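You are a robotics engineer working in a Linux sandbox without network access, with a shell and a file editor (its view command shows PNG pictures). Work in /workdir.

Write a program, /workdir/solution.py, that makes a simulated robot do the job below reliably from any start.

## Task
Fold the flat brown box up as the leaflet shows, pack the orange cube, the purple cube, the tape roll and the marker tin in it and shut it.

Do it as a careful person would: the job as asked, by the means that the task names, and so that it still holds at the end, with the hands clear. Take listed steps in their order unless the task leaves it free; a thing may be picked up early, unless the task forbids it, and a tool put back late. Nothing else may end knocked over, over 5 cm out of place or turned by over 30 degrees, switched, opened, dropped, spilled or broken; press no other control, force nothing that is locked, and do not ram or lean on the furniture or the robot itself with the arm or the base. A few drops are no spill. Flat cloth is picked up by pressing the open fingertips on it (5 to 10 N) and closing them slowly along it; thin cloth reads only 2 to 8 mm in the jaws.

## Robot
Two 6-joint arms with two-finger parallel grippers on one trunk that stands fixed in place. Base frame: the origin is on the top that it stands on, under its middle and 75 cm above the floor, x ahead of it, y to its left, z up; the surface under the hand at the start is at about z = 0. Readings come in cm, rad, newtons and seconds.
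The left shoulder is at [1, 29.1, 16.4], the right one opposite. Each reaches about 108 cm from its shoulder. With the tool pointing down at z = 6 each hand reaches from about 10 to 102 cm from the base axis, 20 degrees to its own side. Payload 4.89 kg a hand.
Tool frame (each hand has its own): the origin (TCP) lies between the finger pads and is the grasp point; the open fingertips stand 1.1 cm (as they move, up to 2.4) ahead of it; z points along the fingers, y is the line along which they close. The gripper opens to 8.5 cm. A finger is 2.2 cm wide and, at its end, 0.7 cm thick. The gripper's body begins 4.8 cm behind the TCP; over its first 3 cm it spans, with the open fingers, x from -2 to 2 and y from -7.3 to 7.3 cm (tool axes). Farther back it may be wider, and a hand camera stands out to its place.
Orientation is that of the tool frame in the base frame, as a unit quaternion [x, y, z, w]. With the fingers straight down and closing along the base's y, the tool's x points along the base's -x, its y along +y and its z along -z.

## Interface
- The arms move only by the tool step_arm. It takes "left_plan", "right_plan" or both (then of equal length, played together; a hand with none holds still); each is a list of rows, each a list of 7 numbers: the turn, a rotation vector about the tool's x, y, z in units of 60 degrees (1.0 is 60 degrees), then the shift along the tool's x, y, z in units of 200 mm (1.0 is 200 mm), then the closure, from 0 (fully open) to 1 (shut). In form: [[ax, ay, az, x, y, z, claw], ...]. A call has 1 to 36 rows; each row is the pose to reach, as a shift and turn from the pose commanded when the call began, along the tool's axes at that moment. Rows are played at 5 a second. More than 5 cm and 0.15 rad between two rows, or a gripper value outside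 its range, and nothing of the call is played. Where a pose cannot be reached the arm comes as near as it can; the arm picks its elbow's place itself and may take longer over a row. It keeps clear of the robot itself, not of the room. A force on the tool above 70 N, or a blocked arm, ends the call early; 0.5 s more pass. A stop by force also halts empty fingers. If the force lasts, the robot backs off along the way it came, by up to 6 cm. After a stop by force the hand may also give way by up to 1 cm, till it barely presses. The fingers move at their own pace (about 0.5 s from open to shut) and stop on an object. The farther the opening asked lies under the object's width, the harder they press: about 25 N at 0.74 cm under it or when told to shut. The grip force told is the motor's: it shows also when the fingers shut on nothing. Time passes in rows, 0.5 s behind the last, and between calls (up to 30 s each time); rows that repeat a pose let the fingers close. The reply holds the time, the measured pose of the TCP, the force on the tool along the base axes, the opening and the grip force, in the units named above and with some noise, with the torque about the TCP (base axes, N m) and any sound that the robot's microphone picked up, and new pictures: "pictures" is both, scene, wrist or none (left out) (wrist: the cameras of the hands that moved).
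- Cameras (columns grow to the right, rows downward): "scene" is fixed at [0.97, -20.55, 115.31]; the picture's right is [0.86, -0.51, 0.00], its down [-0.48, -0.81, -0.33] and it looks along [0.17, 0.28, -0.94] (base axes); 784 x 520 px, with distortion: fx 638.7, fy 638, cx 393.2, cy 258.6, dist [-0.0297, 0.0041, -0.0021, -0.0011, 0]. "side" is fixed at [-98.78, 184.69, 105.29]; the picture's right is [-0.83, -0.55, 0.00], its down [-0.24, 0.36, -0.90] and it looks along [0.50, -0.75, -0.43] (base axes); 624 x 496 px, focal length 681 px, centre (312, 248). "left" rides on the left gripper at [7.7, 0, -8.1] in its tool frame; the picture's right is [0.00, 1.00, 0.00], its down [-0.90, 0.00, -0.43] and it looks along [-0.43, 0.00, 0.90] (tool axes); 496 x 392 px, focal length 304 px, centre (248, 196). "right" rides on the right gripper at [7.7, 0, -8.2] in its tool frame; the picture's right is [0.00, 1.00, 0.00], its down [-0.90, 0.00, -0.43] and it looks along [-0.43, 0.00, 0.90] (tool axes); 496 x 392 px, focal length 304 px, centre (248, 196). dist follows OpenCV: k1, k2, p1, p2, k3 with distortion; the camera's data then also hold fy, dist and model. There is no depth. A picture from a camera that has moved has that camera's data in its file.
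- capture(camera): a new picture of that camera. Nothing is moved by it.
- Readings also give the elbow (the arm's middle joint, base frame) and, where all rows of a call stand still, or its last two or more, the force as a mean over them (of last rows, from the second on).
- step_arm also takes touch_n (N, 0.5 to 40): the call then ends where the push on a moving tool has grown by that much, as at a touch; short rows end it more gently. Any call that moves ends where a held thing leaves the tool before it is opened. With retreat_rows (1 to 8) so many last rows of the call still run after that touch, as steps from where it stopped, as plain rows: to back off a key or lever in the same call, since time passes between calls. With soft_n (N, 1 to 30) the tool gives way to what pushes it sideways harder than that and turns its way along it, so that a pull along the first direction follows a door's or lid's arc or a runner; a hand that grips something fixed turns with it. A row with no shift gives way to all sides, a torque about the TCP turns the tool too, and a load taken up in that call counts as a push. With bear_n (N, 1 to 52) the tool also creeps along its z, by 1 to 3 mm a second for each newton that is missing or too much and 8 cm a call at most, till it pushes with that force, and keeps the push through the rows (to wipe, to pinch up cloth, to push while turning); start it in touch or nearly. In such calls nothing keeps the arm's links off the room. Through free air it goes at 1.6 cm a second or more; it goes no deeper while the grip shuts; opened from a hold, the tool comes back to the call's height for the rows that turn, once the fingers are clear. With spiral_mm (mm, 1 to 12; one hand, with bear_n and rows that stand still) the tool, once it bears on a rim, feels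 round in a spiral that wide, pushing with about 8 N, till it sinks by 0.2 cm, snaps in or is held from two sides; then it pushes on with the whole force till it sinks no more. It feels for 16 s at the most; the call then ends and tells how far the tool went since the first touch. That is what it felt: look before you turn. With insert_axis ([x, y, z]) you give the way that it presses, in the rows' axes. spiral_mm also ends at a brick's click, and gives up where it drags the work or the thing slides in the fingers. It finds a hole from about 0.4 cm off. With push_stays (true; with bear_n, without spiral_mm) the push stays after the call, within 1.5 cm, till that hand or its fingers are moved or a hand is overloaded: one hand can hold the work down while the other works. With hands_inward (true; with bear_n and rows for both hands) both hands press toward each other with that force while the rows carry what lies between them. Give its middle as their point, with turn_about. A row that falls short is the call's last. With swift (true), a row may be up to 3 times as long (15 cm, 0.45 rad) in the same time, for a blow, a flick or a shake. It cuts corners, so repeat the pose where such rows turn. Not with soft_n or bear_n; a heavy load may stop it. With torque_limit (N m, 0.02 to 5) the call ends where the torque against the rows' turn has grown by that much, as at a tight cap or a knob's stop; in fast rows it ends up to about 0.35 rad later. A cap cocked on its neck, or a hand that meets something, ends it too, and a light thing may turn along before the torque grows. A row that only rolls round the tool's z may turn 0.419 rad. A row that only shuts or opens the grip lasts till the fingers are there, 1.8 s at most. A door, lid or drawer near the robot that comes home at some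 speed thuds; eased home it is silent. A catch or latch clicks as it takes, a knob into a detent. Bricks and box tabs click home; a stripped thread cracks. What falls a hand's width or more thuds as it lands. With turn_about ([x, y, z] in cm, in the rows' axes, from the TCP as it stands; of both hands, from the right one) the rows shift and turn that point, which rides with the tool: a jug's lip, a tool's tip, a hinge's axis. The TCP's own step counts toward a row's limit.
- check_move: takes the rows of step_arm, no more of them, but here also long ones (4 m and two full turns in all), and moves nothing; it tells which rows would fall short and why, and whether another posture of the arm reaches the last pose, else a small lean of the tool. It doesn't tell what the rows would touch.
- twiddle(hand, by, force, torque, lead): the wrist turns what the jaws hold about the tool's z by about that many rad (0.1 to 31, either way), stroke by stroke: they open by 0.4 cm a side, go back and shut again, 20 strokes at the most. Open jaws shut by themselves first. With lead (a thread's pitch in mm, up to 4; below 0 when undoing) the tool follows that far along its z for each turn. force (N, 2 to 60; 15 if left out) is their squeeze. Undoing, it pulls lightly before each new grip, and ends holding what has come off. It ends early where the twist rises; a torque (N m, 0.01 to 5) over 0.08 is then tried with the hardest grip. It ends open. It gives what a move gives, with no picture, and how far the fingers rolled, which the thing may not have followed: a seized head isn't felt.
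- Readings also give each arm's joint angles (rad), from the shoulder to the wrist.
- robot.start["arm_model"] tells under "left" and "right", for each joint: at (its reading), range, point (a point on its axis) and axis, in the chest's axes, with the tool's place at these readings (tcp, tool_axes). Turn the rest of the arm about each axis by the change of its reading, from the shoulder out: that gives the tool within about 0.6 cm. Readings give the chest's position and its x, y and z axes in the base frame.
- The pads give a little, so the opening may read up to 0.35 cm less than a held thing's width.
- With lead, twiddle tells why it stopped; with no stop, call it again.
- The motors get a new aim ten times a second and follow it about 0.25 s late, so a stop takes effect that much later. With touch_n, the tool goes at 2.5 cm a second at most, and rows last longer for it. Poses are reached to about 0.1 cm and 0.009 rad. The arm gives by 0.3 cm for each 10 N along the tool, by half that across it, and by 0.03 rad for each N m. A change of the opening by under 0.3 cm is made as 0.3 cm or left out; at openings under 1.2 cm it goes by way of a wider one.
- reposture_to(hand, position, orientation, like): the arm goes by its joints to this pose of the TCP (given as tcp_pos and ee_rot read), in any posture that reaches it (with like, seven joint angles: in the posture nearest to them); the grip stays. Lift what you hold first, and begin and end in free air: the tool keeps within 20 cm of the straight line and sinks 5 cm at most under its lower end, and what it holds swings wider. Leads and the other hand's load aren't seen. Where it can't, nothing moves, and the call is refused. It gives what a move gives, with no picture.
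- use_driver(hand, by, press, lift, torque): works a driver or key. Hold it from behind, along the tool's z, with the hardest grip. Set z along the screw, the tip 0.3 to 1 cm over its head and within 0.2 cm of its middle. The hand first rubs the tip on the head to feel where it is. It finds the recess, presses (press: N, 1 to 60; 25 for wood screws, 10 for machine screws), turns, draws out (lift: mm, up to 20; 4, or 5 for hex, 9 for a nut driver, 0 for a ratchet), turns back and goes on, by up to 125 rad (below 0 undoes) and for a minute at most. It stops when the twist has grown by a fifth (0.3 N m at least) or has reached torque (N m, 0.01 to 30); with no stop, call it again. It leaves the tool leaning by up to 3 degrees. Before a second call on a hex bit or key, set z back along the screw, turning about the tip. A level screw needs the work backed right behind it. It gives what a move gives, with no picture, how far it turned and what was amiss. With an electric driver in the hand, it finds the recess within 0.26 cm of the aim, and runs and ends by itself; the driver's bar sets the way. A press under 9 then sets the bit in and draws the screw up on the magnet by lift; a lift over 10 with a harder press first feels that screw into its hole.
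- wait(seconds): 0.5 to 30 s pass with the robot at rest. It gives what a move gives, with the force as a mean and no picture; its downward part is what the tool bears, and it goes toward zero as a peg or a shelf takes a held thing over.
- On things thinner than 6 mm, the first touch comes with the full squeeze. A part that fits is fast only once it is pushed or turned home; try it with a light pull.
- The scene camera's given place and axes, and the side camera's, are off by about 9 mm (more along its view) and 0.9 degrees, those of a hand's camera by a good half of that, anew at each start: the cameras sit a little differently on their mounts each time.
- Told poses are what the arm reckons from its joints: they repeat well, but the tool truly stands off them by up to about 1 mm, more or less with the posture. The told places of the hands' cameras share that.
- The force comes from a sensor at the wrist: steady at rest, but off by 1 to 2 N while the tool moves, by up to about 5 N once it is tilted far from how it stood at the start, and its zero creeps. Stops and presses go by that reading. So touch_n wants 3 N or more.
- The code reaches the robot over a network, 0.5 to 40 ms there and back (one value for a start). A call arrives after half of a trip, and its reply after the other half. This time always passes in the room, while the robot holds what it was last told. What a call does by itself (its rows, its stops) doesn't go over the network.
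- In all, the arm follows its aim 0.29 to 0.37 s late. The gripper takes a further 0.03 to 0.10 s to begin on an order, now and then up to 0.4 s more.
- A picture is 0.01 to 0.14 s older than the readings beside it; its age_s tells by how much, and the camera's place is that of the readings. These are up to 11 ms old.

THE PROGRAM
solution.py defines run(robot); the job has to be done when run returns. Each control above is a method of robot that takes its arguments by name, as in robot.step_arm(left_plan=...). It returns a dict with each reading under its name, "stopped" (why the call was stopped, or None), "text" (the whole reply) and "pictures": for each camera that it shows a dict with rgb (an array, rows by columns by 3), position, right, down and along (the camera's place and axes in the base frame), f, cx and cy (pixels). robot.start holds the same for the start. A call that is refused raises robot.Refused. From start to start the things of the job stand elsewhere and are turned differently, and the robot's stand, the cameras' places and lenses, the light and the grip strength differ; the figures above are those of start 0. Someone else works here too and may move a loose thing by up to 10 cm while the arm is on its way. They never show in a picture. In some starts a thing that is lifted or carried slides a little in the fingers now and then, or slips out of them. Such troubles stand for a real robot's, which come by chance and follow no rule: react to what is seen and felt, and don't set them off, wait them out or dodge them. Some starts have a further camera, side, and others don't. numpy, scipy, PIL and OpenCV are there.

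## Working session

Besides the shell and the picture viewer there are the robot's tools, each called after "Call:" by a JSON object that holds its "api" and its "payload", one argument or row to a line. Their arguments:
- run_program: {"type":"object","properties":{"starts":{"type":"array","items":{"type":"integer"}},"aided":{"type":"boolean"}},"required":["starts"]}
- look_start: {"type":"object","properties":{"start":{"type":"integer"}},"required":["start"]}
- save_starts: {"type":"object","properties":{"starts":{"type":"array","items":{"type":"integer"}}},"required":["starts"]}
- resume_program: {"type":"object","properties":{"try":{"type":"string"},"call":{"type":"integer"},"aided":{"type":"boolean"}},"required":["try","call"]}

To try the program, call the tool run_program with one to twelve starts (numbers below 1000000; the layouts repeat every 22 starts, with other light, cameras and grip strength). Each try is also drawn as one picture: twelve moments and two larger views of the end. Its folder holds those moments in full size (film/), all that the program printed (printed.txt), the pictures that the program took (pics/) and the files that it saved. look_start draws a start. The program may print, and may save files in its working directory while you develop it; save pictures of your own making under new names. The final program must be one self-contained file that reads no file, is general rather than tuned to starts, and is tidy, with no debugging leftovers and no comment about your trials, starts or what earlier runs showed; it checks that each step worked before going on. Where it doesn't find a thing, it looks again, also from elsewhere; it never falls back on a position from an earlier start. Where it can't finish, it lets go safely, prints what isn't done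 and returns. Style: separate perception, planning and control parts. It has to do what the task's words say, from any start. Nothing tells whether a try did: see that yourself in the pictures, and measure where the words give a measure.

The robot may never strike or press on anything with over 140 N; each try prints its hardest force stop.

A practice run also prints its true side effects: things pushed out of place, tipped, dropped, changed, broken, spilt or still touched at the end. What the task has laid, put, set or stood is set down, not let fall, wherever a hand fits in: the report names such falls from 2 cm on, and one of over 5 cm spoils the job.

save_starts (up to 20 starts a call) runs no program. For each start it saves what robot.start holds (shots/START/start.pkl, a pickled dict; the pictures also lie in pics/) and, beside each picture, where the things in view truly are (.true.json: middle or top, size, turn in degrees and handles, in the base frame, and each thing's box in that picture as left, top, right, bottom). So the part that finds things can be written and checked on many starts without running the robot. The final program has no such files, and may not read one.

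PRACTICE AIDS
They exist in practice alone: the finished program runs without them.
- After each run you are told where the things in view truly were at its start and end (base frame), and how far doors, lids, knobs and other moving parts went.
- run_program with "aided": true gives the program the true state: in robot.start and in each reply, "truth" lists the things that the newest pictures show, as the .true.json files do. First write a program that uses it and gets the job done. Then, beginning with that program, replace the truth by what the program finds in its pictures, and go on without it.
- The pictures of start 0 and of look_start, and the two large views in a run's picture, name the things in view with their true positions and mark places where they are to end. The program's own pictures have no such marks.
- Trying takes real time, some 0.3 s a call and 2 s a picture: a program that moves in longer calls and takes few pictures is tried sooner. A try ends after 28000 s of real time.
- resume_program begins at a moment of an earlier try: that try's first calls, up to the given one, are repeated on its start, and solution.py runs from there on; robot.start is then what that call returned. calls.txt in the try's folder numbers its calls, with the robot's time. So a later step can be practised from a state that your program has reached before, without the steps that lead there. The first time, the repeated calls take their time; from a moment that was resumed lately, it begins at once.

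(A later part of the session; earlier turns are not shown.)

```bash
cd /workdir; cat src/40_strokes.py
```

```text
# ======================================================================================
# Planning: the strokes that fold the box, in the box's frame
# ======================================================================================
# A role is one hand's share in a stroke: alternative rows of key poses, each with its room toward
# the box and its cost. A helper's `beside` names the worker's key poses that it has to keep clear of.
# A role that `presses` needs the table under its last pose.
Role = namedtuple("Role", "poses claw rooms costs beside presses", defaults=[False])
Variant = namedtuple("Variant", "offset work helps hands", defaults=[HANDS])
Stroke = namedtuple("Stroke", "name variants points tall")
Flap = namedtuple("Flap", "crease outward length offsets pins")  # pins: along the crease and behind it

SIGN = {"right": 1.0, "left": -1.0}
FLAPS = {"right side": Flap(9.4 * X, X, 5.0, (0, -5, 5), [(0, 16), (-5, 16), (5, 16)]),
         "left side": Flap(-9.4 * X, -X, 5.0, (0, -5, 5), [(0, 16), (-5, 16), (5, 16)]),
         "inner": Flap(-15.2 * Y, -Y, 5.15, (0,), [(0, 18.5), (0, 22)]),
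         "flap": Flap(33.7 * Y, Y, 4.0, (0, -5, 5), [(0, 15), (-6, 15), (6, 15), (-6, 11), (6, 11)])}
PEAKS = {"side": 152, "ear": 145, "inner": 115, "flap": 112, "wing": 155}  # card springs back by about 0.4
HELD = {"back": 55, "lid": 26, "flap": 172}  # the creases while the box hangs by its lid
LET_GO = {"back": 43, "lid": 23, "flap": 104}
LID_PANELS = ("lid", "flap", "right wing", "left wing")
WALL_CLAW = claw_for(3.4)
FINGER = 0.63  # from the tool's axis to the outer face of the shut fingers
RIM_Y, RIM_Z = -9.55, 5.3
FLOOR_PINS = [(0, -3, CARD), (0, -5.5, CARD), (-5, -4, CARD), (5, -4, CARD)]
SLOTS = np.array([(x, y, CARD) for y in (-3.6, 3.8) for x in (-3.8, 3.8)])
RIDING_WIDTH, LID_OVER = 6.4, 120
LID_GRIP = 14.8  # how far from its crease the fingertips hold the lid
# Taking the lid: its slope, the fingertip's depth under its edge, the wrist's lean, and the fingers' opening.
SQUEEZING = [(LID_OVER, 0.8, 25, 3.0), (108, 0.8, 12, 3.0), (98, 1.0, 0, 3.0), (92, 1.5, 0, 2.8), (90, 2.1, 0, 2.4),
             (90, 2.9, 0, 1.6), (90, 18.7 - LID_GRIP, 0, 1.1), (89.7, 18.7 - LID_GRIP, 0, 1.0)]


def orientations(facings, leans=(), towards=(), cost=1.0):
    """Orientations with their costs."""
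    tilts = [(0, 0)] + list(product(leans, towards))
    return [(upright(facing, lean, toward), cost * lean / 20) for lean, toward in tilts for facing in facings]


PIN_TURNS = orientations(range(0, 360, 45), (12, 24), range(0, 360, 45), 0.5)


def make_role(rows, claw=1.0, beside=None, shapes=(), touching=()):
    """A role from pairs of key poses and cost. Those that would hit the box in one of `shapes` are left out."""
    poses, costs = np.array([poses for poses, _ in rows]), np.array([cost for _, cost in rows])
    blocks = [block for angles in shapes for name, block in raised_blocks(angles).items() if name not in touching]
    rooms = (blocks_distance(gripper_balls(poses, claw), blocks) - RADII[GRIPPER]).min((-1, -2)) + 1.2
    return Role(poses[rooms > 0], claw, rooms[rooms > 0], costs[rooms > 0], beside)


def tips_at(points, R, claw=1.0):
    return [at_tip(point, R, claw) for point in points]


def pin_role(points, shapes, beside, touching=(), turns=PIN_TURNS):
    """Pressing on the box with the shut fingers."""
    rows = [(tips_at([np.add(p, 7 * Z), p], R), cost) for p in points for R, cost in turns]
    return make_role(rows, 1.0, beside, shapes, touching)._replace(presses=True)


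def tall_blocks(shapes):
    return [(T, half) for angles in shapes for T, half in raised_blocks(angles).values() if T[2, 3] > 7.0]


def make_stroke(name, variants, shapes, sway=(np.eye(4),)):
    """`shapes` are the crease angles that the box goes through, `sway` the ways it may shift meanwhile."""
    points = np.concatenate([apply(T, box_points(angles)) for angles in shapes for T in sway])
    return Stroke(name, variants, points, tall_blocks(shapes))


def flap_point(flap, offset, out, z):
    """The place `out` beyond a flap's crease and `offset` along it."""
    return flap.crease + np.cross(Z, flap.outward) * offset + flap.outward * out + Z * z


def pressing_point(flap, offset, deg):
    """Where the shut fingertips hold a flap folded by this angle."""
    reach, (cos, sin, _) = flap.length - 1.0, heading(deg)
    return flap_point(flap, offset, reach * cos + CARD / 2 * sin + FINGER, reach * sin + CARD / 2 * (1 - cos))


def flap_stroke(name, angles):
    """Lifts a flat flap by its edge and folds it over. The inner wall then draws the front wall up."""
    flap, peak = FLAPS[name], PEAKS[name.split()[-1]]
    along = np.degrees(np.arctan2(*flap.outward[1::-1])) + np.array([90, -90])
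    shapes = [{**angles, name: deg} for deg in (0, 15, 60, 100, peak)]
    shapes += [{**angles, "front": deg} for deg in (15, 45, 90) if name == "inner"]
    variants = []
    for offset in flap.offsets:
        tips = [flap_point(flap, offset, flap.length + 1.5, z) for z in (8, 0)] + [pressing_point(flap, offset, peak)]
        tips += [flap_point(flap, offset, 3.0, flap.length + 4.0)] + [(0, -11, 13), (0, -9.9, 8)] * (name == "inner")
        work = make_role([(tips_at(tips, R), cost + abs(offset) / 20) for R, cost in orientations(along, (10,), along, 2)])
        pins = [flap_point(flap, at, -back, CARD) for at, back in flap.pins if at == offset or name == "flap"]
        variants.append(Variant(offset, work, [pin_role(pins, shapes, range(len(tips)))]))
    return make_stroke(name, variants, shapes)


def ear_signs(name):
    return SIGN[name.split()[0]], 1.0 if "back" in name else -1.0


def ear_path(name, angles, R, count):
    """The fingertips' way round an ear's crease, from outside the side wall."""
    (sx, sy), radius, peak = ear_signs(name), 4.6, PEAKS["ear"]
    crease_x = 9.4 + 3.0 * heading(angles[PANELS[name].parent])[0]
    normal = heading(peak) * [sx, sy, 0]
    half = 1.1 * abs(normal @ R[:, 0]) + FINGER * abs(normal @ R[:, 1]) + CARD / 2 + 2.2 * max(normal @ R[:, 2], 0)
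    sweep = np.radians(np.linspace(-35, peak - np.degrees(np.arcsin(half / radius)), count))
    return np.column_stack([sx * (crease_x - radius * np.sin(sweep)), sy * (9.55 + radius * np.cos(sweep)),
                            np.full(count, 2.0)])


def ear_stroke(name, angles):
    """Sweeps an ear inward. The wrist may only lean outward: fingers that overhang the ear would jam it."""
    sx, sy = ear_signs(name)
    shapes = [{**angles, name: deg} for deg in (0, 45, 90)]
    rows, outward = [], np.degrees(np.arctan2(sy, sx))
    for R, cost in orientations(range(0, 360, 45), (9, 20), outward + np.array([-45, 0, 45]), 2):
        tips = ear_path(name, angles, R, 3)
        rows.append((tips_at([tips[0] + 7 * Z, *tips, tips[1] + 6 * Z], R), cost))
    pins = [(x * sx, y * sy, CARD) for x, y in [(-5, 0), (0, -5), (5, -5), (-5, -5)]]
    return make_stroke(name, [Variant(0, make_role(rows), [pin_role(pins, shapes, range(5))])], shapes)


def roll_stroke(name, angles):
    """Rolls the inner wall over the ears and pinches it, while the other hand presses its tabs home."""
    shapes = [angles, {**angles, "front": 90, "inner": 30}]
    variants = []
    for x in (5, -5):
        tips = [(x, -19, 12), (x, -17, 7.5), (x, -6.8, 5.8), (x, RIM_Y, 2.0)]
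        work = make_role([(tips_at(tips, R), cost) for R, cost in orientations((0, 180), (10,), (0, 180), 2)], 0.6)
        pin = pin_role([(-0.6 * x, 5, CARD), (-x, 3, CARD)], shapes, (0, 2, 3))
        press = pin_role([(-1.2 * x, RIM_Y, RIM_Z)], (), (3,), turns=orientations(range(0, 360, 45), (10,), (0, 180), 2))
        variants.append(Variant(x, work, [pin, press]))
    return make_stroke(name, variants, shapes)


def behind_lid(angles, deg, depth):
    """A point just behind the lid, `depth` under its far edge, with the lid pushed from rest to this slope.
    A back wall that has been raised before takes its share of the turn."""
    back = angles["back"] + 0.45 * (deg - slope(angles)) * (angles["back"] > 20)
    below = np.interp(deg, [75, 90], [0, 1]) * (heading(deg)[0] * Y + (heading(deg)[1] - 1) * Z) + Z
    edge = apply(panel_frame("lid", {"back": back, "lid": deg - back}), [0, 33.7, CARD / 2])
    return edge + 0.2 * Y - depth * below


def slope(angles):
    """The lid's angle against the table."""
    return angles["back"] + angles["lid"]


def riding_pose(R, point, lean, width=RIDING_WIDTH):
    """The pose with the inner edge of the rear fingertip at a point and the wrist leaning back."""
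    R, rear = turn(-X, lean) @ R, np.sign(R[1, 1])
    return at_tip(point + 0.35 * rear * R[:, 1], R, claw_for(width), rear)


def riding_way(angles):
    """The rear fingertip's places, and the leans, that swing the lid up and over."""
    start = slope(angles)
    degs, first = np.linspace(start, LID_OVER, int(abs(LID_OVER - start)) // 4 + 2), np.interp(start, [0, 8, 30], [0.1, 1.0, 1.8])
    depths = np.interp(degs, [max(start, 40), max(start + 20, 70), max(start + 21, 110)], [first, 1.2, 0.8])
    return np.array([behind_lid(angles, *both) for both in zip(degs, depths)]), np.interp(degs, [80, 120], [10, 25])


def holding_pose(R, x, angles, lean):
    """The pose of a hand that took the upright lid with orientation R, `x` from its middle."""
    return at_tip(apply(panel_frame("lid", angles), [x, 15 + LID_GRIP, CARD]), turn(-X, lean) @ R)


def raising_pose(R, x, back):
    """The hand leans against the lid's crease, which would otherwise give in place of the back wall's."""
    angles = {"back": back, "lid": 90 - back + np.interp(back, [0, 50, 82], [0, 2, 4])}
    return holding_pose(R, x, angles, np.interp(back, [30, 82], [0, 20]))


def lid_stroke(name, angles):
    """Swings the lid up, takes hold of it and stands the back wall up by it."""
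    shapes = [angles, {**angles, **HELD}] + [{**angles, "lid": deg - angles["back"]} for deg in (10, 45, 90, LID_OVER) if deg > slope(angles)]
    (points, leans), variants = riding_way(angles), []
    keys = [(points[0] + [0, 3, 8], leans[0]), (points[0] + [0, 3, 0.5], leans[0])]
    keys += [(points[i], leans[i]) for i in (len(points) // 2, -1)]
    helps = [pin_role(FLOOR_PINS, shapes, (0, 3, 4, 5, 6))]
    for x in (0, -2, 2):
        rows = [([riding_pose(R, point + x * X, lean) for point, lean in keys]
                 + [raising_pose(R, x, angles["back"]), raising_pose(R, x, 82), holding_pose(R, x, HELD, 13)], cost + abs(x) / 3)
                for R, cost in orientations((0, 180), (10, 20), (0, 180), 0.6)]
        variants.append(Variant(x, make_role(rows, 0.5), helps))
    return make_stroke(name, variants, shapes)


FINGER_CORNERS = np.array([(x, side * y, z) for x in (-1.1, 1.1) for side in (-1, 1)
                           for y, z in ((FINGER, 0), (1.2, -0.7), (1.2, -1.6))])


def wing_point(sign, R, grip, deg):
    """Where the shut fingertips hold a wing at an angle while the upright lid is held at `grip`.
    Their inner corner bears on it far from its crease, where the push twists the lid least."""
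    along, normal = heading(-deg) * [sign, 1, 0], heading(90 - deg) * [sign, 1, 0]
    corners = FINGER_CORNERS @ R.T
    bearing = np.exp(-corners @ (normal + np.interp(deg, [30, 90], [0.5, 0]) * along) / 0.2)
    reach = np.interp(deg, [45, 80, 115, 140], [3.3, 2.5, 2.5, 3.0]) - bearing @ (corners @ along) / bearing.sum()
    return [8.85 * sign, grip[1] + 0.15, grip[2] + 0.3] + reach * along + (CARD / 2 - (corners @ normal).min()) * normal


def wing_stroke(name, angles, holder, hold):
    """Folds a wing while the other hand holds the lid in the pose `hold`. The box sways meanwhile."""
    sign, grip = SIGN[name.split()[0]], apply(hold, [0, 0, tip_ahead(1.0)])
    turns = orientations(range(0, 360, 45), (15, 30, 45), [270 + sign * deg for deg in (0, 40, 80, 110)], 0.4)
    paths = [([wing_point(sign, R, grip, deg) for deg in (-25, 30, 90, PEAKS["wing"])], R, cost) for R, cost in turns]
    push = make_role([(tips_at([tips[0] + 6 * Z, *tips], R), cost) for tips, R, cost in paths], 1.0, (0,), [angles], (name,))
    sway = [hinge(grip, Z, deg) for deg in (-4, 4)]
    return make_stroke(name, [Variant(0, make_role([([hold], 0.0)]), [push], (holder,))], [angles, {**angles, **LET_GO}], sway)


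def grasp_poses(name, places, facings, lean):
    """Poses above and at a good in these places. The wrist leans about the line on which the fingers close."""
    good, (cos, sin, _) = GOODS[name], heading(abs(lean))
    depth = (good.height / 2 - 0.35 - 1.1 * sin) / cos
    turns = [upright(facing, lean, facing) for facing in facings]
    poses = np.array([at_tip(place + good.height / 2 * Z + depth * R[:, 2], R, claw_for(good.width))
                      for place in places for R in turns])
    return np.stack([shifted(poses, 9 * Z), poses], 1)


def pack_stroke(scene, name):
    """Sets a good down in the box. A variant's offset is the pair of poses in which its hand takes the good up."""
    good, lying, variants = GOODS[name], scene.goods[name], []
    around = replace(scene, box=None, goods={key: T for key, T in scene.goods.items() if key != name})
    slots = [slot for slot in SLOTS if goods_distance(slot, scene.packed) > good.radius + 0.5]
    for hand, lean in product(HANDS, (0, 12, -12, 22, -22)):
        picks = grasp_poses(name, [lying[:3, 3]], yaw_of(lying) + np.arange(0, 360, good.period), lean)
        rooms = arm_room(around, hand, picks, claw_for(good.width + 2.5))[0].min(1)
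        if rooms.max() > 0 and slots:
            rows = [(keys, abs(lean) / 5 / good.height) for keys in grasp_poses(name, slots, range(0, 360, 15), lean)]
            role = make_role(rows, claw_for(good.width + 1.2), None, [scene.angles])
            beside = (goods_distance(gripper_balls(role.poses, role.claw), scene.packed) - RADII[GRIPPER]).min((1, 2))
            role = role._replace(rooms=np.minimum(np.minimum(role.rooms, beside + 0.8), rooms.max() + 0.5))
            variants.append(Variant(picks[rooms.argmax()], role, [], (hand,)))
    return make_stroke(name, variants, [scene.angles])


# The back wall's and the lid's angle, and how far from the lid's crease the fingers push. The back wall has to
# stand before the wings come down over its ears, so for that stretch they push close to the crease.
SHUTTING = [(62, 33, 14), (62, 38, 14), (68, 36, 3.8), (91, 45, 3.8), (91, 65, 5.5), (90, 80, 13), (90, 91, 14)]


def shutting_point(R, x, back, lid, reach):
    """Where the shut fingertips touch the lid's outside, `reach` from its crease."""
    frame = panel_frame("lid", {"back": back, "lid": lid})
    sides = R[:, :2].T @ -frame[:3, 2]
    corner = R[:, :2] @ (np.tanh(8 * sides) * [1.1, FINGER])
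    return apply(frame, [x, 15.0 + reach, 0]) + corner


def shut_stroke(name, angles):
    shapes = [angles] + [{**angles, "back": back, "lid": lid} for back, lid in ((62, 33), (90, 50), (90, 70), (90, 90))]
    variants = []
    for x in (-2, 2):
        rows = []
        for facing, (lean, toward) in product((90, 270), [(12, 90), (20, 45), (20, 135), (22, 90)]):
< truncated lines 261-303 >
...   return rows[order], rooms[order], balls_of(hand, q[rows[order]], role.claw)


def plan_variant(scene, stroke, variant, hand, bound):
    tall, work, best = [(scene.box @ T, half) for T, half in stroke.tall], variant.work, None
    rows, rooms, balls = role_options(scene, work, hand, tall, bound)
    helpers = []
    for role in variant.helps if len(rows) else ():
        helpers.append((role, *role_options(scene, role, other(hand), tall, bound)))
        if not len(helpers[-1][1]):
            return None
    for row, room, keys in list(zip(rows, rooms, balls))[:6]:
        cost, helps, leeway = work.costs[row], [], 0.0
        for role, help_rows, help_rooms, help_balls in helpers:
            if room - cost <= bound:
                break
            apart = np.min([ball_gaps(help_balls, GUARD, keys[key], GUARD).min(1) for key in role.beside], 0)
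            both = np.minimum(apart, help_rooms)
            j = np.argmax(both - role.costs[help_rows] + 0.02 * np.minimum(apart, 8))
            room, leeway = min(room, both[j]), max(leeway, role.costs[help_rows[j]])
            helps.append(role.poses[help_rows[j]])
        if len(helps) == len(helpers) and room - cost - leeway > bound:
            best = Plan(room - cost - leeway, room, stroke, hand, variant.offset, work.poses[row], helps)
            bound = best.score
    return best


def plan_stroke(scene, stroke, bound=-3.0):
    """The best choice of hands and poses for a stroke with the box where it lies; None if none beats `bound`."""
    best = None
    for variant in stroke.variants:
        for hand in variant.hands:
            best = plan_variant(scene, stroke, variant, hand, best.score if best else bound) or best
    return best


# ======================================================================================
# Planning: where the box has to lie, and how it gets there
# ======================================================================================
class Table:
    """The room around the box at every place of a lattice, and the cheapest ways there from where it lies.
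    `holding` names a hand that has to come along, and its pose on the box."""
    XS, YS, YAWS = np.arange(6.0, 47), np.arange(-32.0, 35), np.arange(-100.0, 101, 5)
    CELL, RIM, LEVELS = 0.5, 45.0, (0.0, 2 * CARD, 6.0)

    def __init__(self, scene, holding=None):
        xs, ys = (np.arange(a[0] - self.RIM, a[-1] + self.RIM, self.CELL) for a in (self.XS, self.YS))
        ground = np.stack([*np.meshgrid(xs, ys, indexing="ij"), np.full((len(xs), len(ys)), 0.5)], -1)
        self.scene, self.holding, self.corner, self.points = scene, holding, ground[0, 0, :2], box_points(scene.angles)
        tray = [] if scene.tray is None else [(scene.tray, np.array([*TRAY_SIZE / 2, 9]))]
        low = np.minimum(scene.furniture_distance(ground), blocks_distance(ground, tray)) - 0.5
        feet = rod_distance(ground, footprints(10.2 if self.points[:, 2].max() > 2 else 8.0))
        high = scene.furniture_distance(ground + self.LEVELS[2] * Z) - 0.5
        self.maps = np.array([low, np.minimum(low, feet), np.minimum(high, feet)], np.float32)

    def maps_for(self, points):
        """Pairs of distance map and points. High card passes over the tray. Flat card may lie under the robot's
        feet, as it does at the start, but the middle of the floor has to stay clear of them."""
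        points = np.concatenate([points, ring(4.0, 1.0, 12)])
        levels = np.digitize(points[:, 2], self.LEVELS[1:])
        return [(distances, np.unique((points[levels == k, :2] / self.CELL).round(), axis=0) * self.CELL)
                for k, distances in enumerate(self.maps)]

    def holder_room(self, places):
        if self.holding is None:
            return np.full(len(places), 99.0)
        (hand, hold), tall = self.holding, tall_blocks([self.scene.angles])
        return np.concatenate([arm_room(self.scene, hand, part @ hold, 1.0, [(part @ T, half) for T, half in tall])[0] - 0.7
                               for part in np.array_split(places, len(places) // 2000 + 1)])

    def room_at(self, places, points):
        rooms = []
        for distances, part in self.maps_for(points):
            cells = (apply_all(places, np.column_stack([part, 0 * part[:, 0]]))[..., :2] - self.corner) / self.CELL
            rooms.append(ndimage.map_coordinates(distances, np.moveaxis(cells, -1, 0), order=1, mode="nearest")
                         .min(-1, initial=99.0))
        return np.minimum.reduce([*rooms, self.holder_room(places)])

    def room_all_over(self, points):
        rooms = np.full((len(self.XS), len(self.YS), len(self.YAWS)), 99.0, np.float32)
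        for (distances, part), (k, yaw) in product(self.maps_for(points), enumerate(self.YAWS)):
            room = rooms[..., k].copy()
            for i, j in ((part @ turn(Z, yaw)[:2, :2].T + self.RIM) / self.CELL).round().astype(int):
                np.minimum(room, distances[i::2, j::2][:len(self.XS), :len(self.YS)], out=room)
            rooms[..., k] = room
        return rooms

    def place(self, node):
        return planar(self.XS[node[0]], self.YS[node[1]], self.YAWS[node[2]])

    def explore(self):
        """Finds the effort of sliding the box to each place. Narrow passages count many times over."""
        rooms, box = self.room_all_over(self.points), self.scene.box
        if self.holding is not None:
            rooms[rooms > -2] = np.minimum(rooms[rooms > -2], self.holder_room(np.array([*map(self.place, np.argwhere(rooms > -2))])))
        here = tuple(np.abs(axis - value).argmin() for axis, value in
                     zip((self.XS, self.YS, self.YAWS), (*box[:2, 3], yaw_of(box))))
        toll = np.where(rooms >= min(-0.7, rooms[here] - 0.4), 1 + np.maximum(2 - rooms, 0) ** 4, np.inf)
        number, links = np.arange(rooms.size).reshape(rooms.shape), []
        for step in list(product((1, 0, -1), repeat=3))[:13]:
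            a, b = (tuple(slice(max(-s * way, 0), n - max(s * way, 0)) for s, n in zip(step, rooms.shape)) for way in (1, -1))
            length = np.linalg.norm(np.multiply(step, (1, 1, 1.3))) * (toll[a] + toll[b]) / 2
            free = np.isfinite(length)
            links.append((length[free], number[a][free], number[b][free]))
        lengths, starts, ends = map(np.concatenate, zip(*links))
        graph = sparse.csr_matrix((lengths, (starts, ends)), (rooms.size,) * 2)
        effort, self.before = dijkstra(graph, False, number[here], return_predecessors=True)
        self.effort = effort.reshape(rooms.shape)

    def best_place(self, stroke, samples=150):
        """The reachable place where a stroke has most room for little effort: its node and the plan there."""
        rooms, rng = self.room_all_over(stroke.points), np.random.default_rng(0)
        penalty = 0.5 * np.maximum(2.0 - rooms, 0) + 0.01 * self.effort + 0.1 * np.maximum(12 - self.XS, 0)[:, None, None]
        penalty[rooms < 0.3] = np.inf
        nodes = np.argwhere(np.isfinite(penalty))
        nodes = nodes[rng.permutation(len(nodes))[:samples]]
        found, tried = [(-6.0, None, None)], set()

        def consider(node, bound):
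            node = tuple(np.clip(node, 0, np.array(rooms.shape) - 1))
            if node not in tried and bound + penalty[node] < AMPLE:
                tried.add(node)
                plan = plan_stroke(replace(self.scene, box=self.place(node)), stroke, bound + penalty[node])
                if plan and plan.score - penalty[node] > found[-1][0]:
                    found.append((plan.score - penalty[node], node, plan))
                    found.sort(key=lambda entry: -entry[0])

        for node in sorted(map(tuple, nodes), key=lambda node: penalty[node]):
            consider(node, found[0][0] - 0.7 * (found[0][0] < 1.0))
        for spread in np.linspace(3.0, 0.7, samples if len(found) > 1 else 0):
            node = found[rng.integers(min(len(found) - 1, int(spread + 0.5)))][1]
            consider(node + rng.normal(0, spread, 3).round().astype(int), found[0][0] + 0.05)
        return found[0]

    def best_of(self, strokes):
        """The best place for the first of some strokes that has a good one, or else for any."""
        best = (-9.0, None, None)
        for stroke in strokes:
            best = max(best, self.best_place(stroke), key=lambda entry: entry[0])
            if best[0] > 1.0:
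                break
        if best[2] is None or best[2].room < 0.2:
            best = max([best, self.best_place(strokes[0], 700)], key=lambda entry: entry[0])
        if best[2] is None or best[2].room < 0:
            raise Failed(f"there is no place with room for the {strokes[0].name}")
        return best

    def way_to(self, node):
        """Places, about 1 cm apart, from where the box lies to a node, straight wherever that is no tighter."""
        numbers = [np.ravel_multi_index(node, self.effort.shape)]
        while self.before[numbers[-1]] >= 0:
            numbers.append(self.before[numbers[-1]])
        stops = [self.scene.box] + [self.place(np.unravel_index(n, self.effort.shape)) for n in numbers[-2::-1] or numbers]
        rooms, way, i = np.minimum(self.room_at(np.array(stops), self.points), 2.0), [stops[0]], 0
        while i < len(stops) - 1:
            for j in range(len(stops) - 1, i, -1):
                distance, angle = gap(stops[i], stops[j])
                line = np.array([blend(stops[i], stops[j], s) for s in np.linspace(0, 1, int(distance + 15 * angle) + 2)])
                needed = np.interp(np.linspace(i, j, len(line)), range(len(rooms)), rooms) - 0.4
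                if j == i + 1 or (self.room_at(line, self.points) >= needed).all():
                    way, i = way + list(line[1:]), j
                    break
        return np.array(way)


def sliding_role(angles):
    """The grips by which the box can be slid: a pinch on a standing wall, or open fingers on the flat blank."""
    walls = [((9.4 * s, y), 90) for side, s in SIGN.items() if angles[side + " side"] > 55 for y in (-4, 0, 4)]
    walls += [((x, RIM_Y), 0) for x in (-4, 0, 4) if angles["rim"] > 70]
    rows = [(tips_at([(*spot, 10), (*spot, 2.8)], R), cost) for spot, along in walls
            for R, cost in orientations((along, along + 180), (12, 24), (along, along + 180))]
    if rows:
        return make_role(rows, WALL_CLAW, None, [angles], [name for name in PANELS if name not in LID_PANELS])
    return make_role([(tips_at([(x, y, 7), (x, y, CARD)], R, 0.0), np.hypot(x, y - 7) / 8) for x in (-4, 0, 4)
                      for y in (-3, 2, 7, 12, 17) for R, _ in orientations(range(0, 360, 45))], 0.0)


def plan_slide(scene, way):
    """The hand and grip that take the box farthest along a way: the hand, its key poses, and how many places."""
    role, tall, best = sliding_role(scene.angles), tall_blocks([scene.angles]), (-99.0, None, None, 0)
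    for hand in HANDS:
        alive, rooms, last = np.arange(len(role.poses)), np.minimum(role.rooms, AMPLE), None
        for count, place in enumerate(way, 1):
            poses = place @ role.poses[alive]
            room = arm_room(scene, hand, poses, role.claw, [(place @ T, half) for T, half in tall])[0].min(1)
            roll = joints_for(hand, poses[:, 1])[:, 5]
            good = (room > 0.5) & (np.abs(roll - (roll if last is None else last)) < 1)
            alive, rooms, last = alive[good], np.minimum(rooms, room)[good], roll[good]
            if not len(alive):
                break
            scores = 0.25 * count + 2.0 * (count == len(way)) + rooms - role.costs[alive]
            if count > 1 and scores.max() > best[0]:
                best = (scores.max(), hand, role.poses[alive[scores.argmax()]], count)
    return best[1:] + (role.claw,)


# ======================================================================================
# Planning: where to look from
# ======================================================================================
CAMERA = np.array([7.7, 0, -8.1])
SIGHT = unit([-0.26, 0, 0.97])  # the middle of what the fingers leave free of the picture


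def stands_out(eyes, points, angles):
    """Which points have no part of the box, in this shape, before or behind them as seen from each eye."""
    covered = False
    for name, panel in PANELS.items():
        T = np.linalg.inv(panel_frame(name, angles) @ pose(CARD / 2 * Z))
        start, end = apply(T, eyes)[:, None], apply(T, points)
        hit = (start + (end - start) * start[..., 2:] / (start - end)[..., 2:])[..., :2]
        covered |= ((hit > panel.outline.min(0) - 0.3) & (hit < panel.outline.max(0) + 0.3)).all(-1)
    return ~covered


def telltale_area(box, eyes, shows, shapes):
    """The area by which the outlines of two shapes of the box differ as seen from each eye."""
    eyes, area = apply(np.linalg.inv(box), eyes), 0.0
    for (angles, others), (name, panel) in product((shapes, shapes[::-1]), PANELS.items()):
        frame, middle = panel_frame(name, angles), panel.outline.mean(0)
        if not np.allclose(frame, panel_frame(name, others), atol=0.1):
            points = apply(frame, edge_points(middle + 0.7 * (panel.outline - middle), 2.5, CARD / 2))
            facing = np.abs(unit(points - eyes[:, None]) @ frame[:3, 2])
            telling = stands_out(eyes, points, others) & shows(apply(box, points))
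            area += np.ptp(panel.outline, axis=0).prod() * (facing * telling).mean(1)
    return area


def plan_views(scene, hand, q, claw, neighbour, points, distances, shapes):
    """Poses from which a hand's camera sees the points and can tell the first of some shapes of the box
    from the others. They come best first, each with its merit."""
    turns = np.array([upright(facing, lean, facing + toward) for facing in range(0, 360, 30)
                      for lean, toward in ((0, 0), (15, 0), (18, 90), (18, 180), (18, 270))])
    middle = (points.min(0) + points.max(0)) / 2
    poses = np.array([pose(middle - R @ (CAMERA + distance * SIGHT), R) for R in turns for distance in distances])
    goals = joints_for(hand, poses)
    free = clearance(scene, hand, goals, claw, neighbour) > 2.0
    poses, goals = poses[free], goals[free]
    eyes, own = poses[:, :3, 3] + poses[:, :3, :3] @ CAMERA, balls_of(hand, goals, claw)

    def shows(points):
        rays = (points - eyes[:, None]) @ poses[:, :3, :3] @ turn(Y, -25.5)
        framed = (np.abs(rays[..., 0]) < 0.6 * rays[..., 2]) & (np.abs(rays[..., 1]) < 0.77 * rays[..., 2])
        return framed & ~hidden_by(eyes, points, own, RADII + 0.3) & ~hidden_by(eyes, points, neighbour, RADII + 0.8)

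    telling = 1.0
    for shape in shapes[1:]:
        telling = np.minimum(telling, 0.4 + telltale_area(scene.box, eyes, shows, (shapes[0], shape)) / 12)
    merit = telling * shows(points).mean(1) - 0.05 * np.linalg.norm(goals - q, axis=1)
    merit -= 0.004 * np.linalg.norm(eyes - middle, axis=1)
    return [(merit[i], hand, poses[i]) for i in np.argsort(-merit)]
```

```bash
cd /workdir; sed -n 255,306p src/40_strokes.py; cat src/50_control.py src/55_eyes.py
```

```text
def shut_stroke(name, angles):
    shapes = [angles] + [{**angles, "back": back, "lid": lid} for back, lid in ((62, 33), (90, 50), (90, 70), (90, 90))]
    variants = []
    for x in (-2, 2):
        rows = []
        for facing, (lean, toward) in product((90, 270), [(12, 90), (20, 45), (20, 135), (22, 90)]):
            R = upright(facing, lean, toward)
            tips = [(x, 30, 24), (x, 30, 15)] + [shutting_point(R, x, *SHUTTING[i]) for i in (0, 2, 3, 5, 6)]
            rows.append((tips_at(tips, R), (lean - 12) / 20 + 0.5 * (facing == 270)))
        fence = [(tips_at([(x, -13.0, 9), (x, -10.3 - (FINGER_CORNERS @ R[1]).max(), 2.5)], R), cost)
                 for R, cost in orientations(range(0, 360, 45), (15, 28), (225, 270, 315), 0.3)]
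        variants.append(Variant(x, make_role(rows), [make_role(fence, 1.0, range(7), shapes)]))
    return make_stroke(name, variants, shapes)


# ======================================================================================
# Planning: which hand does what
# ======================================================================================
Plan = namedtuple("Plan", "score room stroke hand offset work helps")
AMPLE = 3.0  # more room than this is no gain


def arm_room(scene, hand, poses, claw, tall=()):
    """The room around an arm in these poses, and its balls. `tall` are blocks that its links must miss."""
    q = joints_for(hand, poses)
    balls = balls_of(hand, q, claw)
    room = np.minimum.reduce([own_clearance(hand, q, balls),
                              (scene.furniture_distance(balls[..., 3:, :]) - RADII[3:]).min(-1),
                              (blocks_distance(balls[..., ~GRIPPER, :], tall) - RADII[~GRIPPER]).min(-1)])
    return np.nan_to_num(room, nan=-99.0), balls


def role_options(scene, role, hand, tall, bound):
    """The rows of a role that score over `bound` with the box where it lies: numbers, rooms, the arm's balls."""
    poses = scene.box @ role.poses
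    q = joints_for(hand, poses)
    with np.errstate(invalid="ignore"):
        usable = np.abs(np.diff(q, axis=1)).max((1, 2), initial=0.0) < 2.5
    usable &= np.isfinite(q).all((1, 2)) & (np.minimum(role.rooms, AMPLE) - role.costs > bound)
    if role.presses:
        usable &= poses[:, -1, 0, 3] > TABLE_REAR
    rows, rooms = np.flatnonzero(usable), np.minimum(role.rooms, AMPLE)[usable]
    for key in np.roll(range(poses.shape[1]), -1):
        if len(rows):
            rooms = np.minimum(rooms, arm_room(scene, hand, poses[rows, key], role.claw, tall)[0])
            good = rooms - role.costs[rows] > bound
            rows, rooms = rows[good], rooms[good]
    order = np.argsort(role.costs[rows] - rooms, kind="stable")
    return rows[order], rooms[order], balls_of(hand, q[rows[order]], role.claw)


def plan_variant(scene, stroke, variant, hand, bound):
# ======================================================================================
# Control
# ======================================================================================
class Arms:
    """Moves the hands by poses in the base frame and keeps track of what they were told."""
    MAX_ROWS = 36

    def __init__(self, robot):
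        self.robot, self.reply = robot, robot.start
        self.aim = {hand: self.pose(hand) for hand in HANDS}
        self.claw = {hand: round(claw_for(self.width(hand)), 1) for hand in HANDS}
        self.pressing = {hand: 0.0 for hand in HANDS}
        self.carrying = {hand: False for hand in HANDS}

    def pose(self, hand):
        return pose(self.reply[hand + "_tcp_pos"], Rotation.from_quat(self.reply[hand + "_ee_rot"]).as_matrix())

    def joints(self, hand):
        return np.delete(self.reply[hand + "_joint angles"], 2)

    def force(self, hand):
        return np.array(self.reply[hand + "_contact_force"])

    def width(self, hand):
        return self.reply[hand + "_grip_width"]

    def tip(self, hand):
        return apply(self.pose(hand), [0, 0, tip_ahead(self.claw[hand])])

    def balls(self, hand):
        return balls_of(hand, self.joints(hand), claw_for(self.width(hand)))

    def squeeze(self, hand):
        return self.reply[hand + "_gripper_force"]

    def encode(self, hand, rows):
        moves = np.linalg.inv(self.aim[hand]) @ np.array([T for T, _ in rows])
        turns = Rotation.from_matrix(moves[:, :3, :3]).as_rotvec() / (np.pi / 3)
        return np.column_stack([turns, moves[:, :3, 3] / 20, [claw for _, claw in rows]]).tolist()

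    def play(self, hand, rows, partner=(), **options):
        """Plays rows of (pose, claw), with as many `partner` rows for the other hand if they are given.
        Returns whether a touch that was asked for ended them."""
        hitches = 0
        while rows:
            turned = [gap(self.aim[hand], T)[1] > 2.8 for T, _ in rows[:self.MAX_ROWS]] + [True]
            part = rows[:turned.index(True)]
            plans = {hand + "_plan": self.encode(hand, part)}
            if partner:
                plans[other(hand) + "_plan"] = self.encode(other(hand), partner[-len(rows):][:len(part)])
            try:
                self.reply = self.robot.step_arm(**plans, **options)
            except self.robot.Refused as refusal:
                raise Failed(f"a move was refused ({refusal})") from None
            stopped = self.reply["stopped"] or "out of reach" * ("out of reach" in self.reply["text"])
            if stopped and "as much as was asked" not in stopped: print("STOP", stopped, self.joints("left"), self.joints("right"))
            row = re.search(r"row (\d+)", stopped)
            done = min(int(row[1]), len(part)) if row else len(part)
            self.aim[hand], self.claw[hand] = part[done - 1]
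            if partner:
                self.aim[other(hand)] = partner[done - 1 - len(rows)][0]
            self.pressing[hand], rows = options.get("bear_n", 0.0), rows[done:]
            if not stopped:
                continue
            self.aim[hand], hitches = self.pose(hand), hitches + 1
            if "as much as was asked" in stopped or ("touch_n" in options and "passed its limit" in stopped):
                return True
            if stopped == "out of reach":
                raise FellShort(f"the {hand} hand did not reach its pose")
            if "left the tool" not in stopped or self.carrying[hand] or hitches > 8:
                raise Failed(f"the {hand} hand's move ended early ({stopped})")
            rows, partner = self.bridge(self.aim[hand], self.claw[hand], *part[done - 1], 2.0) + rows, ()
        return False

    @staticmethod
    def bridge(start, start_claw, goal, claw, step):
        """The rows of a straight line, at most `step` cm each."""
        distance, angle = gap(start, goal)
        count = int(max(distance / step, angle / min(0.13, 0.06 * step + 0.02))) + 1
        return [(blend(start, goal, k / count), float(start_claw + (claw - start_claw) * k / count))
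                for k in range(1, count + 1)]

    def follow(self, hand, poses, claw=None, step=4.0, settle=0, **options):
        """Goes through poses in straight lines and stands for `settle` rows."""
        rows = [(self.aim[hand], self.claw[hand])]
        for target in zip(poses, np.broadcast_to(self.claw[hand] if claw is None else claw, len(poses))):
            rows += self.bridge(*rows[-1], *target, step)
        return self.play(hand, rows[1:] + rows[-1:] * settle, **options)

    def shift(self, hand, by, **options):
        return self.follow(hand, [shifted(self.aim[hand], by)], **options)

    def feel(self, hand, by, force=4.0, step=0.12):
        """Moves slowly until the hand touches something; returns whether it did."""
        return self.shift(hand, by, step=step, touch_n=force)

    def grip(self, hand, claw):
        self.play(hand, [(self.aim[hand], claw)] * 3)

    def wait(self, seconds):
        self.reply = self.robot.wait(seconds=seconds)

    def press(self, hand, force):
        """Bears straight down on what is under the fingertips and keeps doing so while the other hand works.
        As the arm gives it also pushes sideways, so it then yields to that side."""
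        options = dict(bear_n=force, push_stays=True, insert_axis=(-Z @ self.aim[hand][:3, :3]).tolist())
        self.play(hand, [(self.aim[hand], self.claw[hand])] * 10, **options)
        f0=self.force(hand); p0=self.pose(hand)[:3,3]
        self.play(hand, [(shifted(self.aim[hand], 0.02 * self.force(hand) * [1, 1, 0]), self.claw[hand])] * 4, **options)
        print('   press',f0,self.force(hand),self.pose(hand)[:3,3]-p0)
        self.aim[hand] = self.pose(hand)

    def withdraw(self, hand, by):
        """Moves off from a contact, then takes the measured pose as the aim."""
        sunk = -0.035 * self.pressing[hand] * Z
        self.aim[hand] = shifted(self.aim[hand], sunk)
        with suppress(FellShort):
            self.shift(hand, np.asarray(by) - sunk, step=2.0)
        self.aim[hand] = self.pose(hand)

    def travel(self, scene, hand, goal, claw):
        """Takes a hand through free space to a pose, or to joint angles. Returns False if no way is free."""
        start, neighbour = self.joints(hand), self.balls(other(hand))
        end = goal if goal.ndim == 1 else joints_for(hand, goal)
        claws = {claw_for(self.width(hand))} if self.carrying[hand] else {self.claw[hand], claw}
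        room_at = lambda q: np.min([clearance(scene, hand, q, c, neighbour) for c in claws], axis=0)
        way = find_route(room_at, start, end) if room_at(end) > 0 else None
        if way is None:
            return False
        dense = tcp_for(hand, np.concatenate([joint_line(a, b, 0.008) for a, b in zip(way, way[1:])]))
        self.aim[hand] = last = self.pose(hand)
        rows = []
        for k, T in enumerate(dense):
            distance, angle = gap(last, T)
            if distance > 3.0 or angle > 0.11 or k == len(dense) - 1:
                rows.append((T, claw))
                last = T
        try:
            self.play(hand, rows + rows[-1:])
        except FellShort:
            return False
        self.aim[hand] = self.pose(hand)
        return True


# ======================================================================================
# Perception: keeping the scene up to date
# ======================================================================================
CARRIED = np.concatenate([ring(3.0, z, 8) for z in (-1.0, 3.0)])
TRAY_SOLID = np.concatenate([ring(TRAY_SIZE / 2, z, 24, True) for z in (0, 3.8)])


class Eyes:
    """Takes pictures with the hands' cameras and enters what they show into the scene."""

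    def __init__(self, robot, arms, scene):
        self.robot, self.arms, self.scene = robot, arms, scene
        self.mounts, self.neutral = dict.fromkeys(HANDS, np.eye(4)), dict.fromkeys(HANDS)

    def look(self, hand):
        picture = self.robot.capture(camera=hand)["pictures"][hand]
        sight = Sight(hand, picture, self.mounts[hand], [self.arms.balls(each) for each in HANDS], self.neutral[hand])
        sight.hidden |= sight.shadow([apply(self.arms.pose(each), CARRIED) for each in HANDS if self.arms.carrying[each]])
        self.neutral[hand] = sight.neutral
        return sight

    def find_furniture(self, sights):
        """Finds the leaflet, the flat blank, the tray and the clutter; returns whether all were found.
        The blank's known outline also shows how the cameras truly sit on their mounts."""
        scene = self.scene
        leaflet = find_pattern(sights, "leaflet", planar(44, 0, 0), (27, 48, 60), (1.5, 1.5, 5))
        outlines = [card_outline(sight, leaflet) for sight in sights]
        fit = max((fit_box(outlines, box, scene.angles, {}, loose_mounts=True)
                   for box in box_candidates(outlines, scene.angles, planar(25, 0, 0), (26, 50, 180), 4)), key=lambda fit: fit.overlap)
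        print('   survey fit', round(fit.agreement, 2), round(fit.overlap, 2), fit.length)
        if leaflet is None or fit.agreement < 0.85 or fit.length < 200:
            return False
        self.mounts = {hand: self.mounts[hand] @ fit.mounts[hand] for hand in HANDS}
        for sight in sights:
            sight.pose = sight.pose @ fit.mounts[sight.hand]
        scene.box, scene.leaflet = fit.box, find_pattern(sights, "leaflet", leaflet, (2, 2, 5), (1, 1, 2.5))
        scene.tray = find_pattern(sights, "tray", planar(28, 0, 0), (30, 85, 90), (2, 2, 9))
        if scene.leaflet is None or scene.tray is None:
            return False
        scene.clutter = find_clutter(sights, [apply(leaflet, LEAFLET_SOLID), apply(scene.tray, TRAY_SOLID)]
                                     + [apply(scene.box, slab) for slab in SLABS.values()])
        return True

    def find_box(self, sights, outcomes):
        """Finds where the box lies and which outcome, a set of crease angles, it shows. Creases that are
        far from that outcome are entered as they are seen. Returns whether the sights bear the result out."""
        scene, outlines = self.scene, [card_outline(sight, self.scene.leaflet) for sight in sights]
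        watched = {name: 25.0 for outcome in outcomes for name in outcome if name != "rim"}
        shapes = [{**scene.angles, **outcome} for outcome in outcomes or [{}]]
        sound = lambda fit: fit.agreement > 0.75 and fit.overlap > 0.8 and fit.length > 35

        def best_fit(boxes):
            fits = [(fit_box(outlines, box, angles, {**slack(angles), **watched}), angles) for box in boxes for angles in shapes]
            return max(fits, key=lambda both: both[0].overlap - 0.0005 * departure(both[0].angles, both[1]))

        fit, angles = best_fit([scene.box])
        if not sound(fit) or fit.agreement < 0.85:
            fit, angles = best_fit([scene.box, *box_candidates(outlines, shapes[0], scene.box, (14, 14, 48), 3)])
        print('   fit', round(fit.agreement, 2), round(fit.overlap, 2), fit.length, {n: round(fit.angles[n]) for n in watched})
        if sound(fit):
            scene.angles.update(angles, **{name: fit.angles[name] for name in watched if abs(fit.angles[name] - angles[name]) > 11})
            scene.box = fit_box(outlines, fit.box, scene.angles, slack(scene.angles)).box
        return sound(fit)

    def confirm_box(self, hands):
        """Refines the box's place from close by; returns False if it is not where it was thought to be."""
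        scene = self.scene
        outlines = [card_outline(self.look(hand), scene.leaflet) for hand in hands]
        fit = fit_box(outlines, scene.box, scene.angles, slack(scene.angles), sway=0.2)
        distance, angle = gap(scene.box, fit.box)
        print('   confirm', round(fit.agreement, 2), round(fit.overlap, 2), fit.length, round(distance, 2), round(np.degrees(angle), 1))
        if fit.length < 12:
            return fit.overlap > 0.6
        if fit.agreement < 0.6 or distance + 15 * angle > 1.5:
            return False
        scene.box = fit.box
        return True

    def find_good(self, sights, name, near, span):
        """Looks for a good within `span` of a pose; returns whether it is there."""
        scene, turns = self.scene, 45 * (GOODS[name].period == 90)
        found = find_pattern(sights, name, shifted(near, (GOODS_LEVEL - near[2, 3]) * Z), (span, span, turns), (0.6, 0.6, 10))
        if found is not None:
            scene.forget(name)
            inside = np.linalg.inv(scene.box) @ found
            if np.abs(inside[:2, 3]).max() < 9:
                scene.packed[name] = inside
            else:
                scene.goods[name] = found
        return found is not None


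def slack(angles):
    """How far the creases that bear a raised panel may be off their reckoned angles."""
    return {name: 4.0 for name, panel in PANELS.items() if name != "rim" and (angles[name] or "ear" in name and angles[panel.parent])}


def departure(angles, expected):
    return max(abs(angles[name] - expected[name]) for name in PANELS)
```

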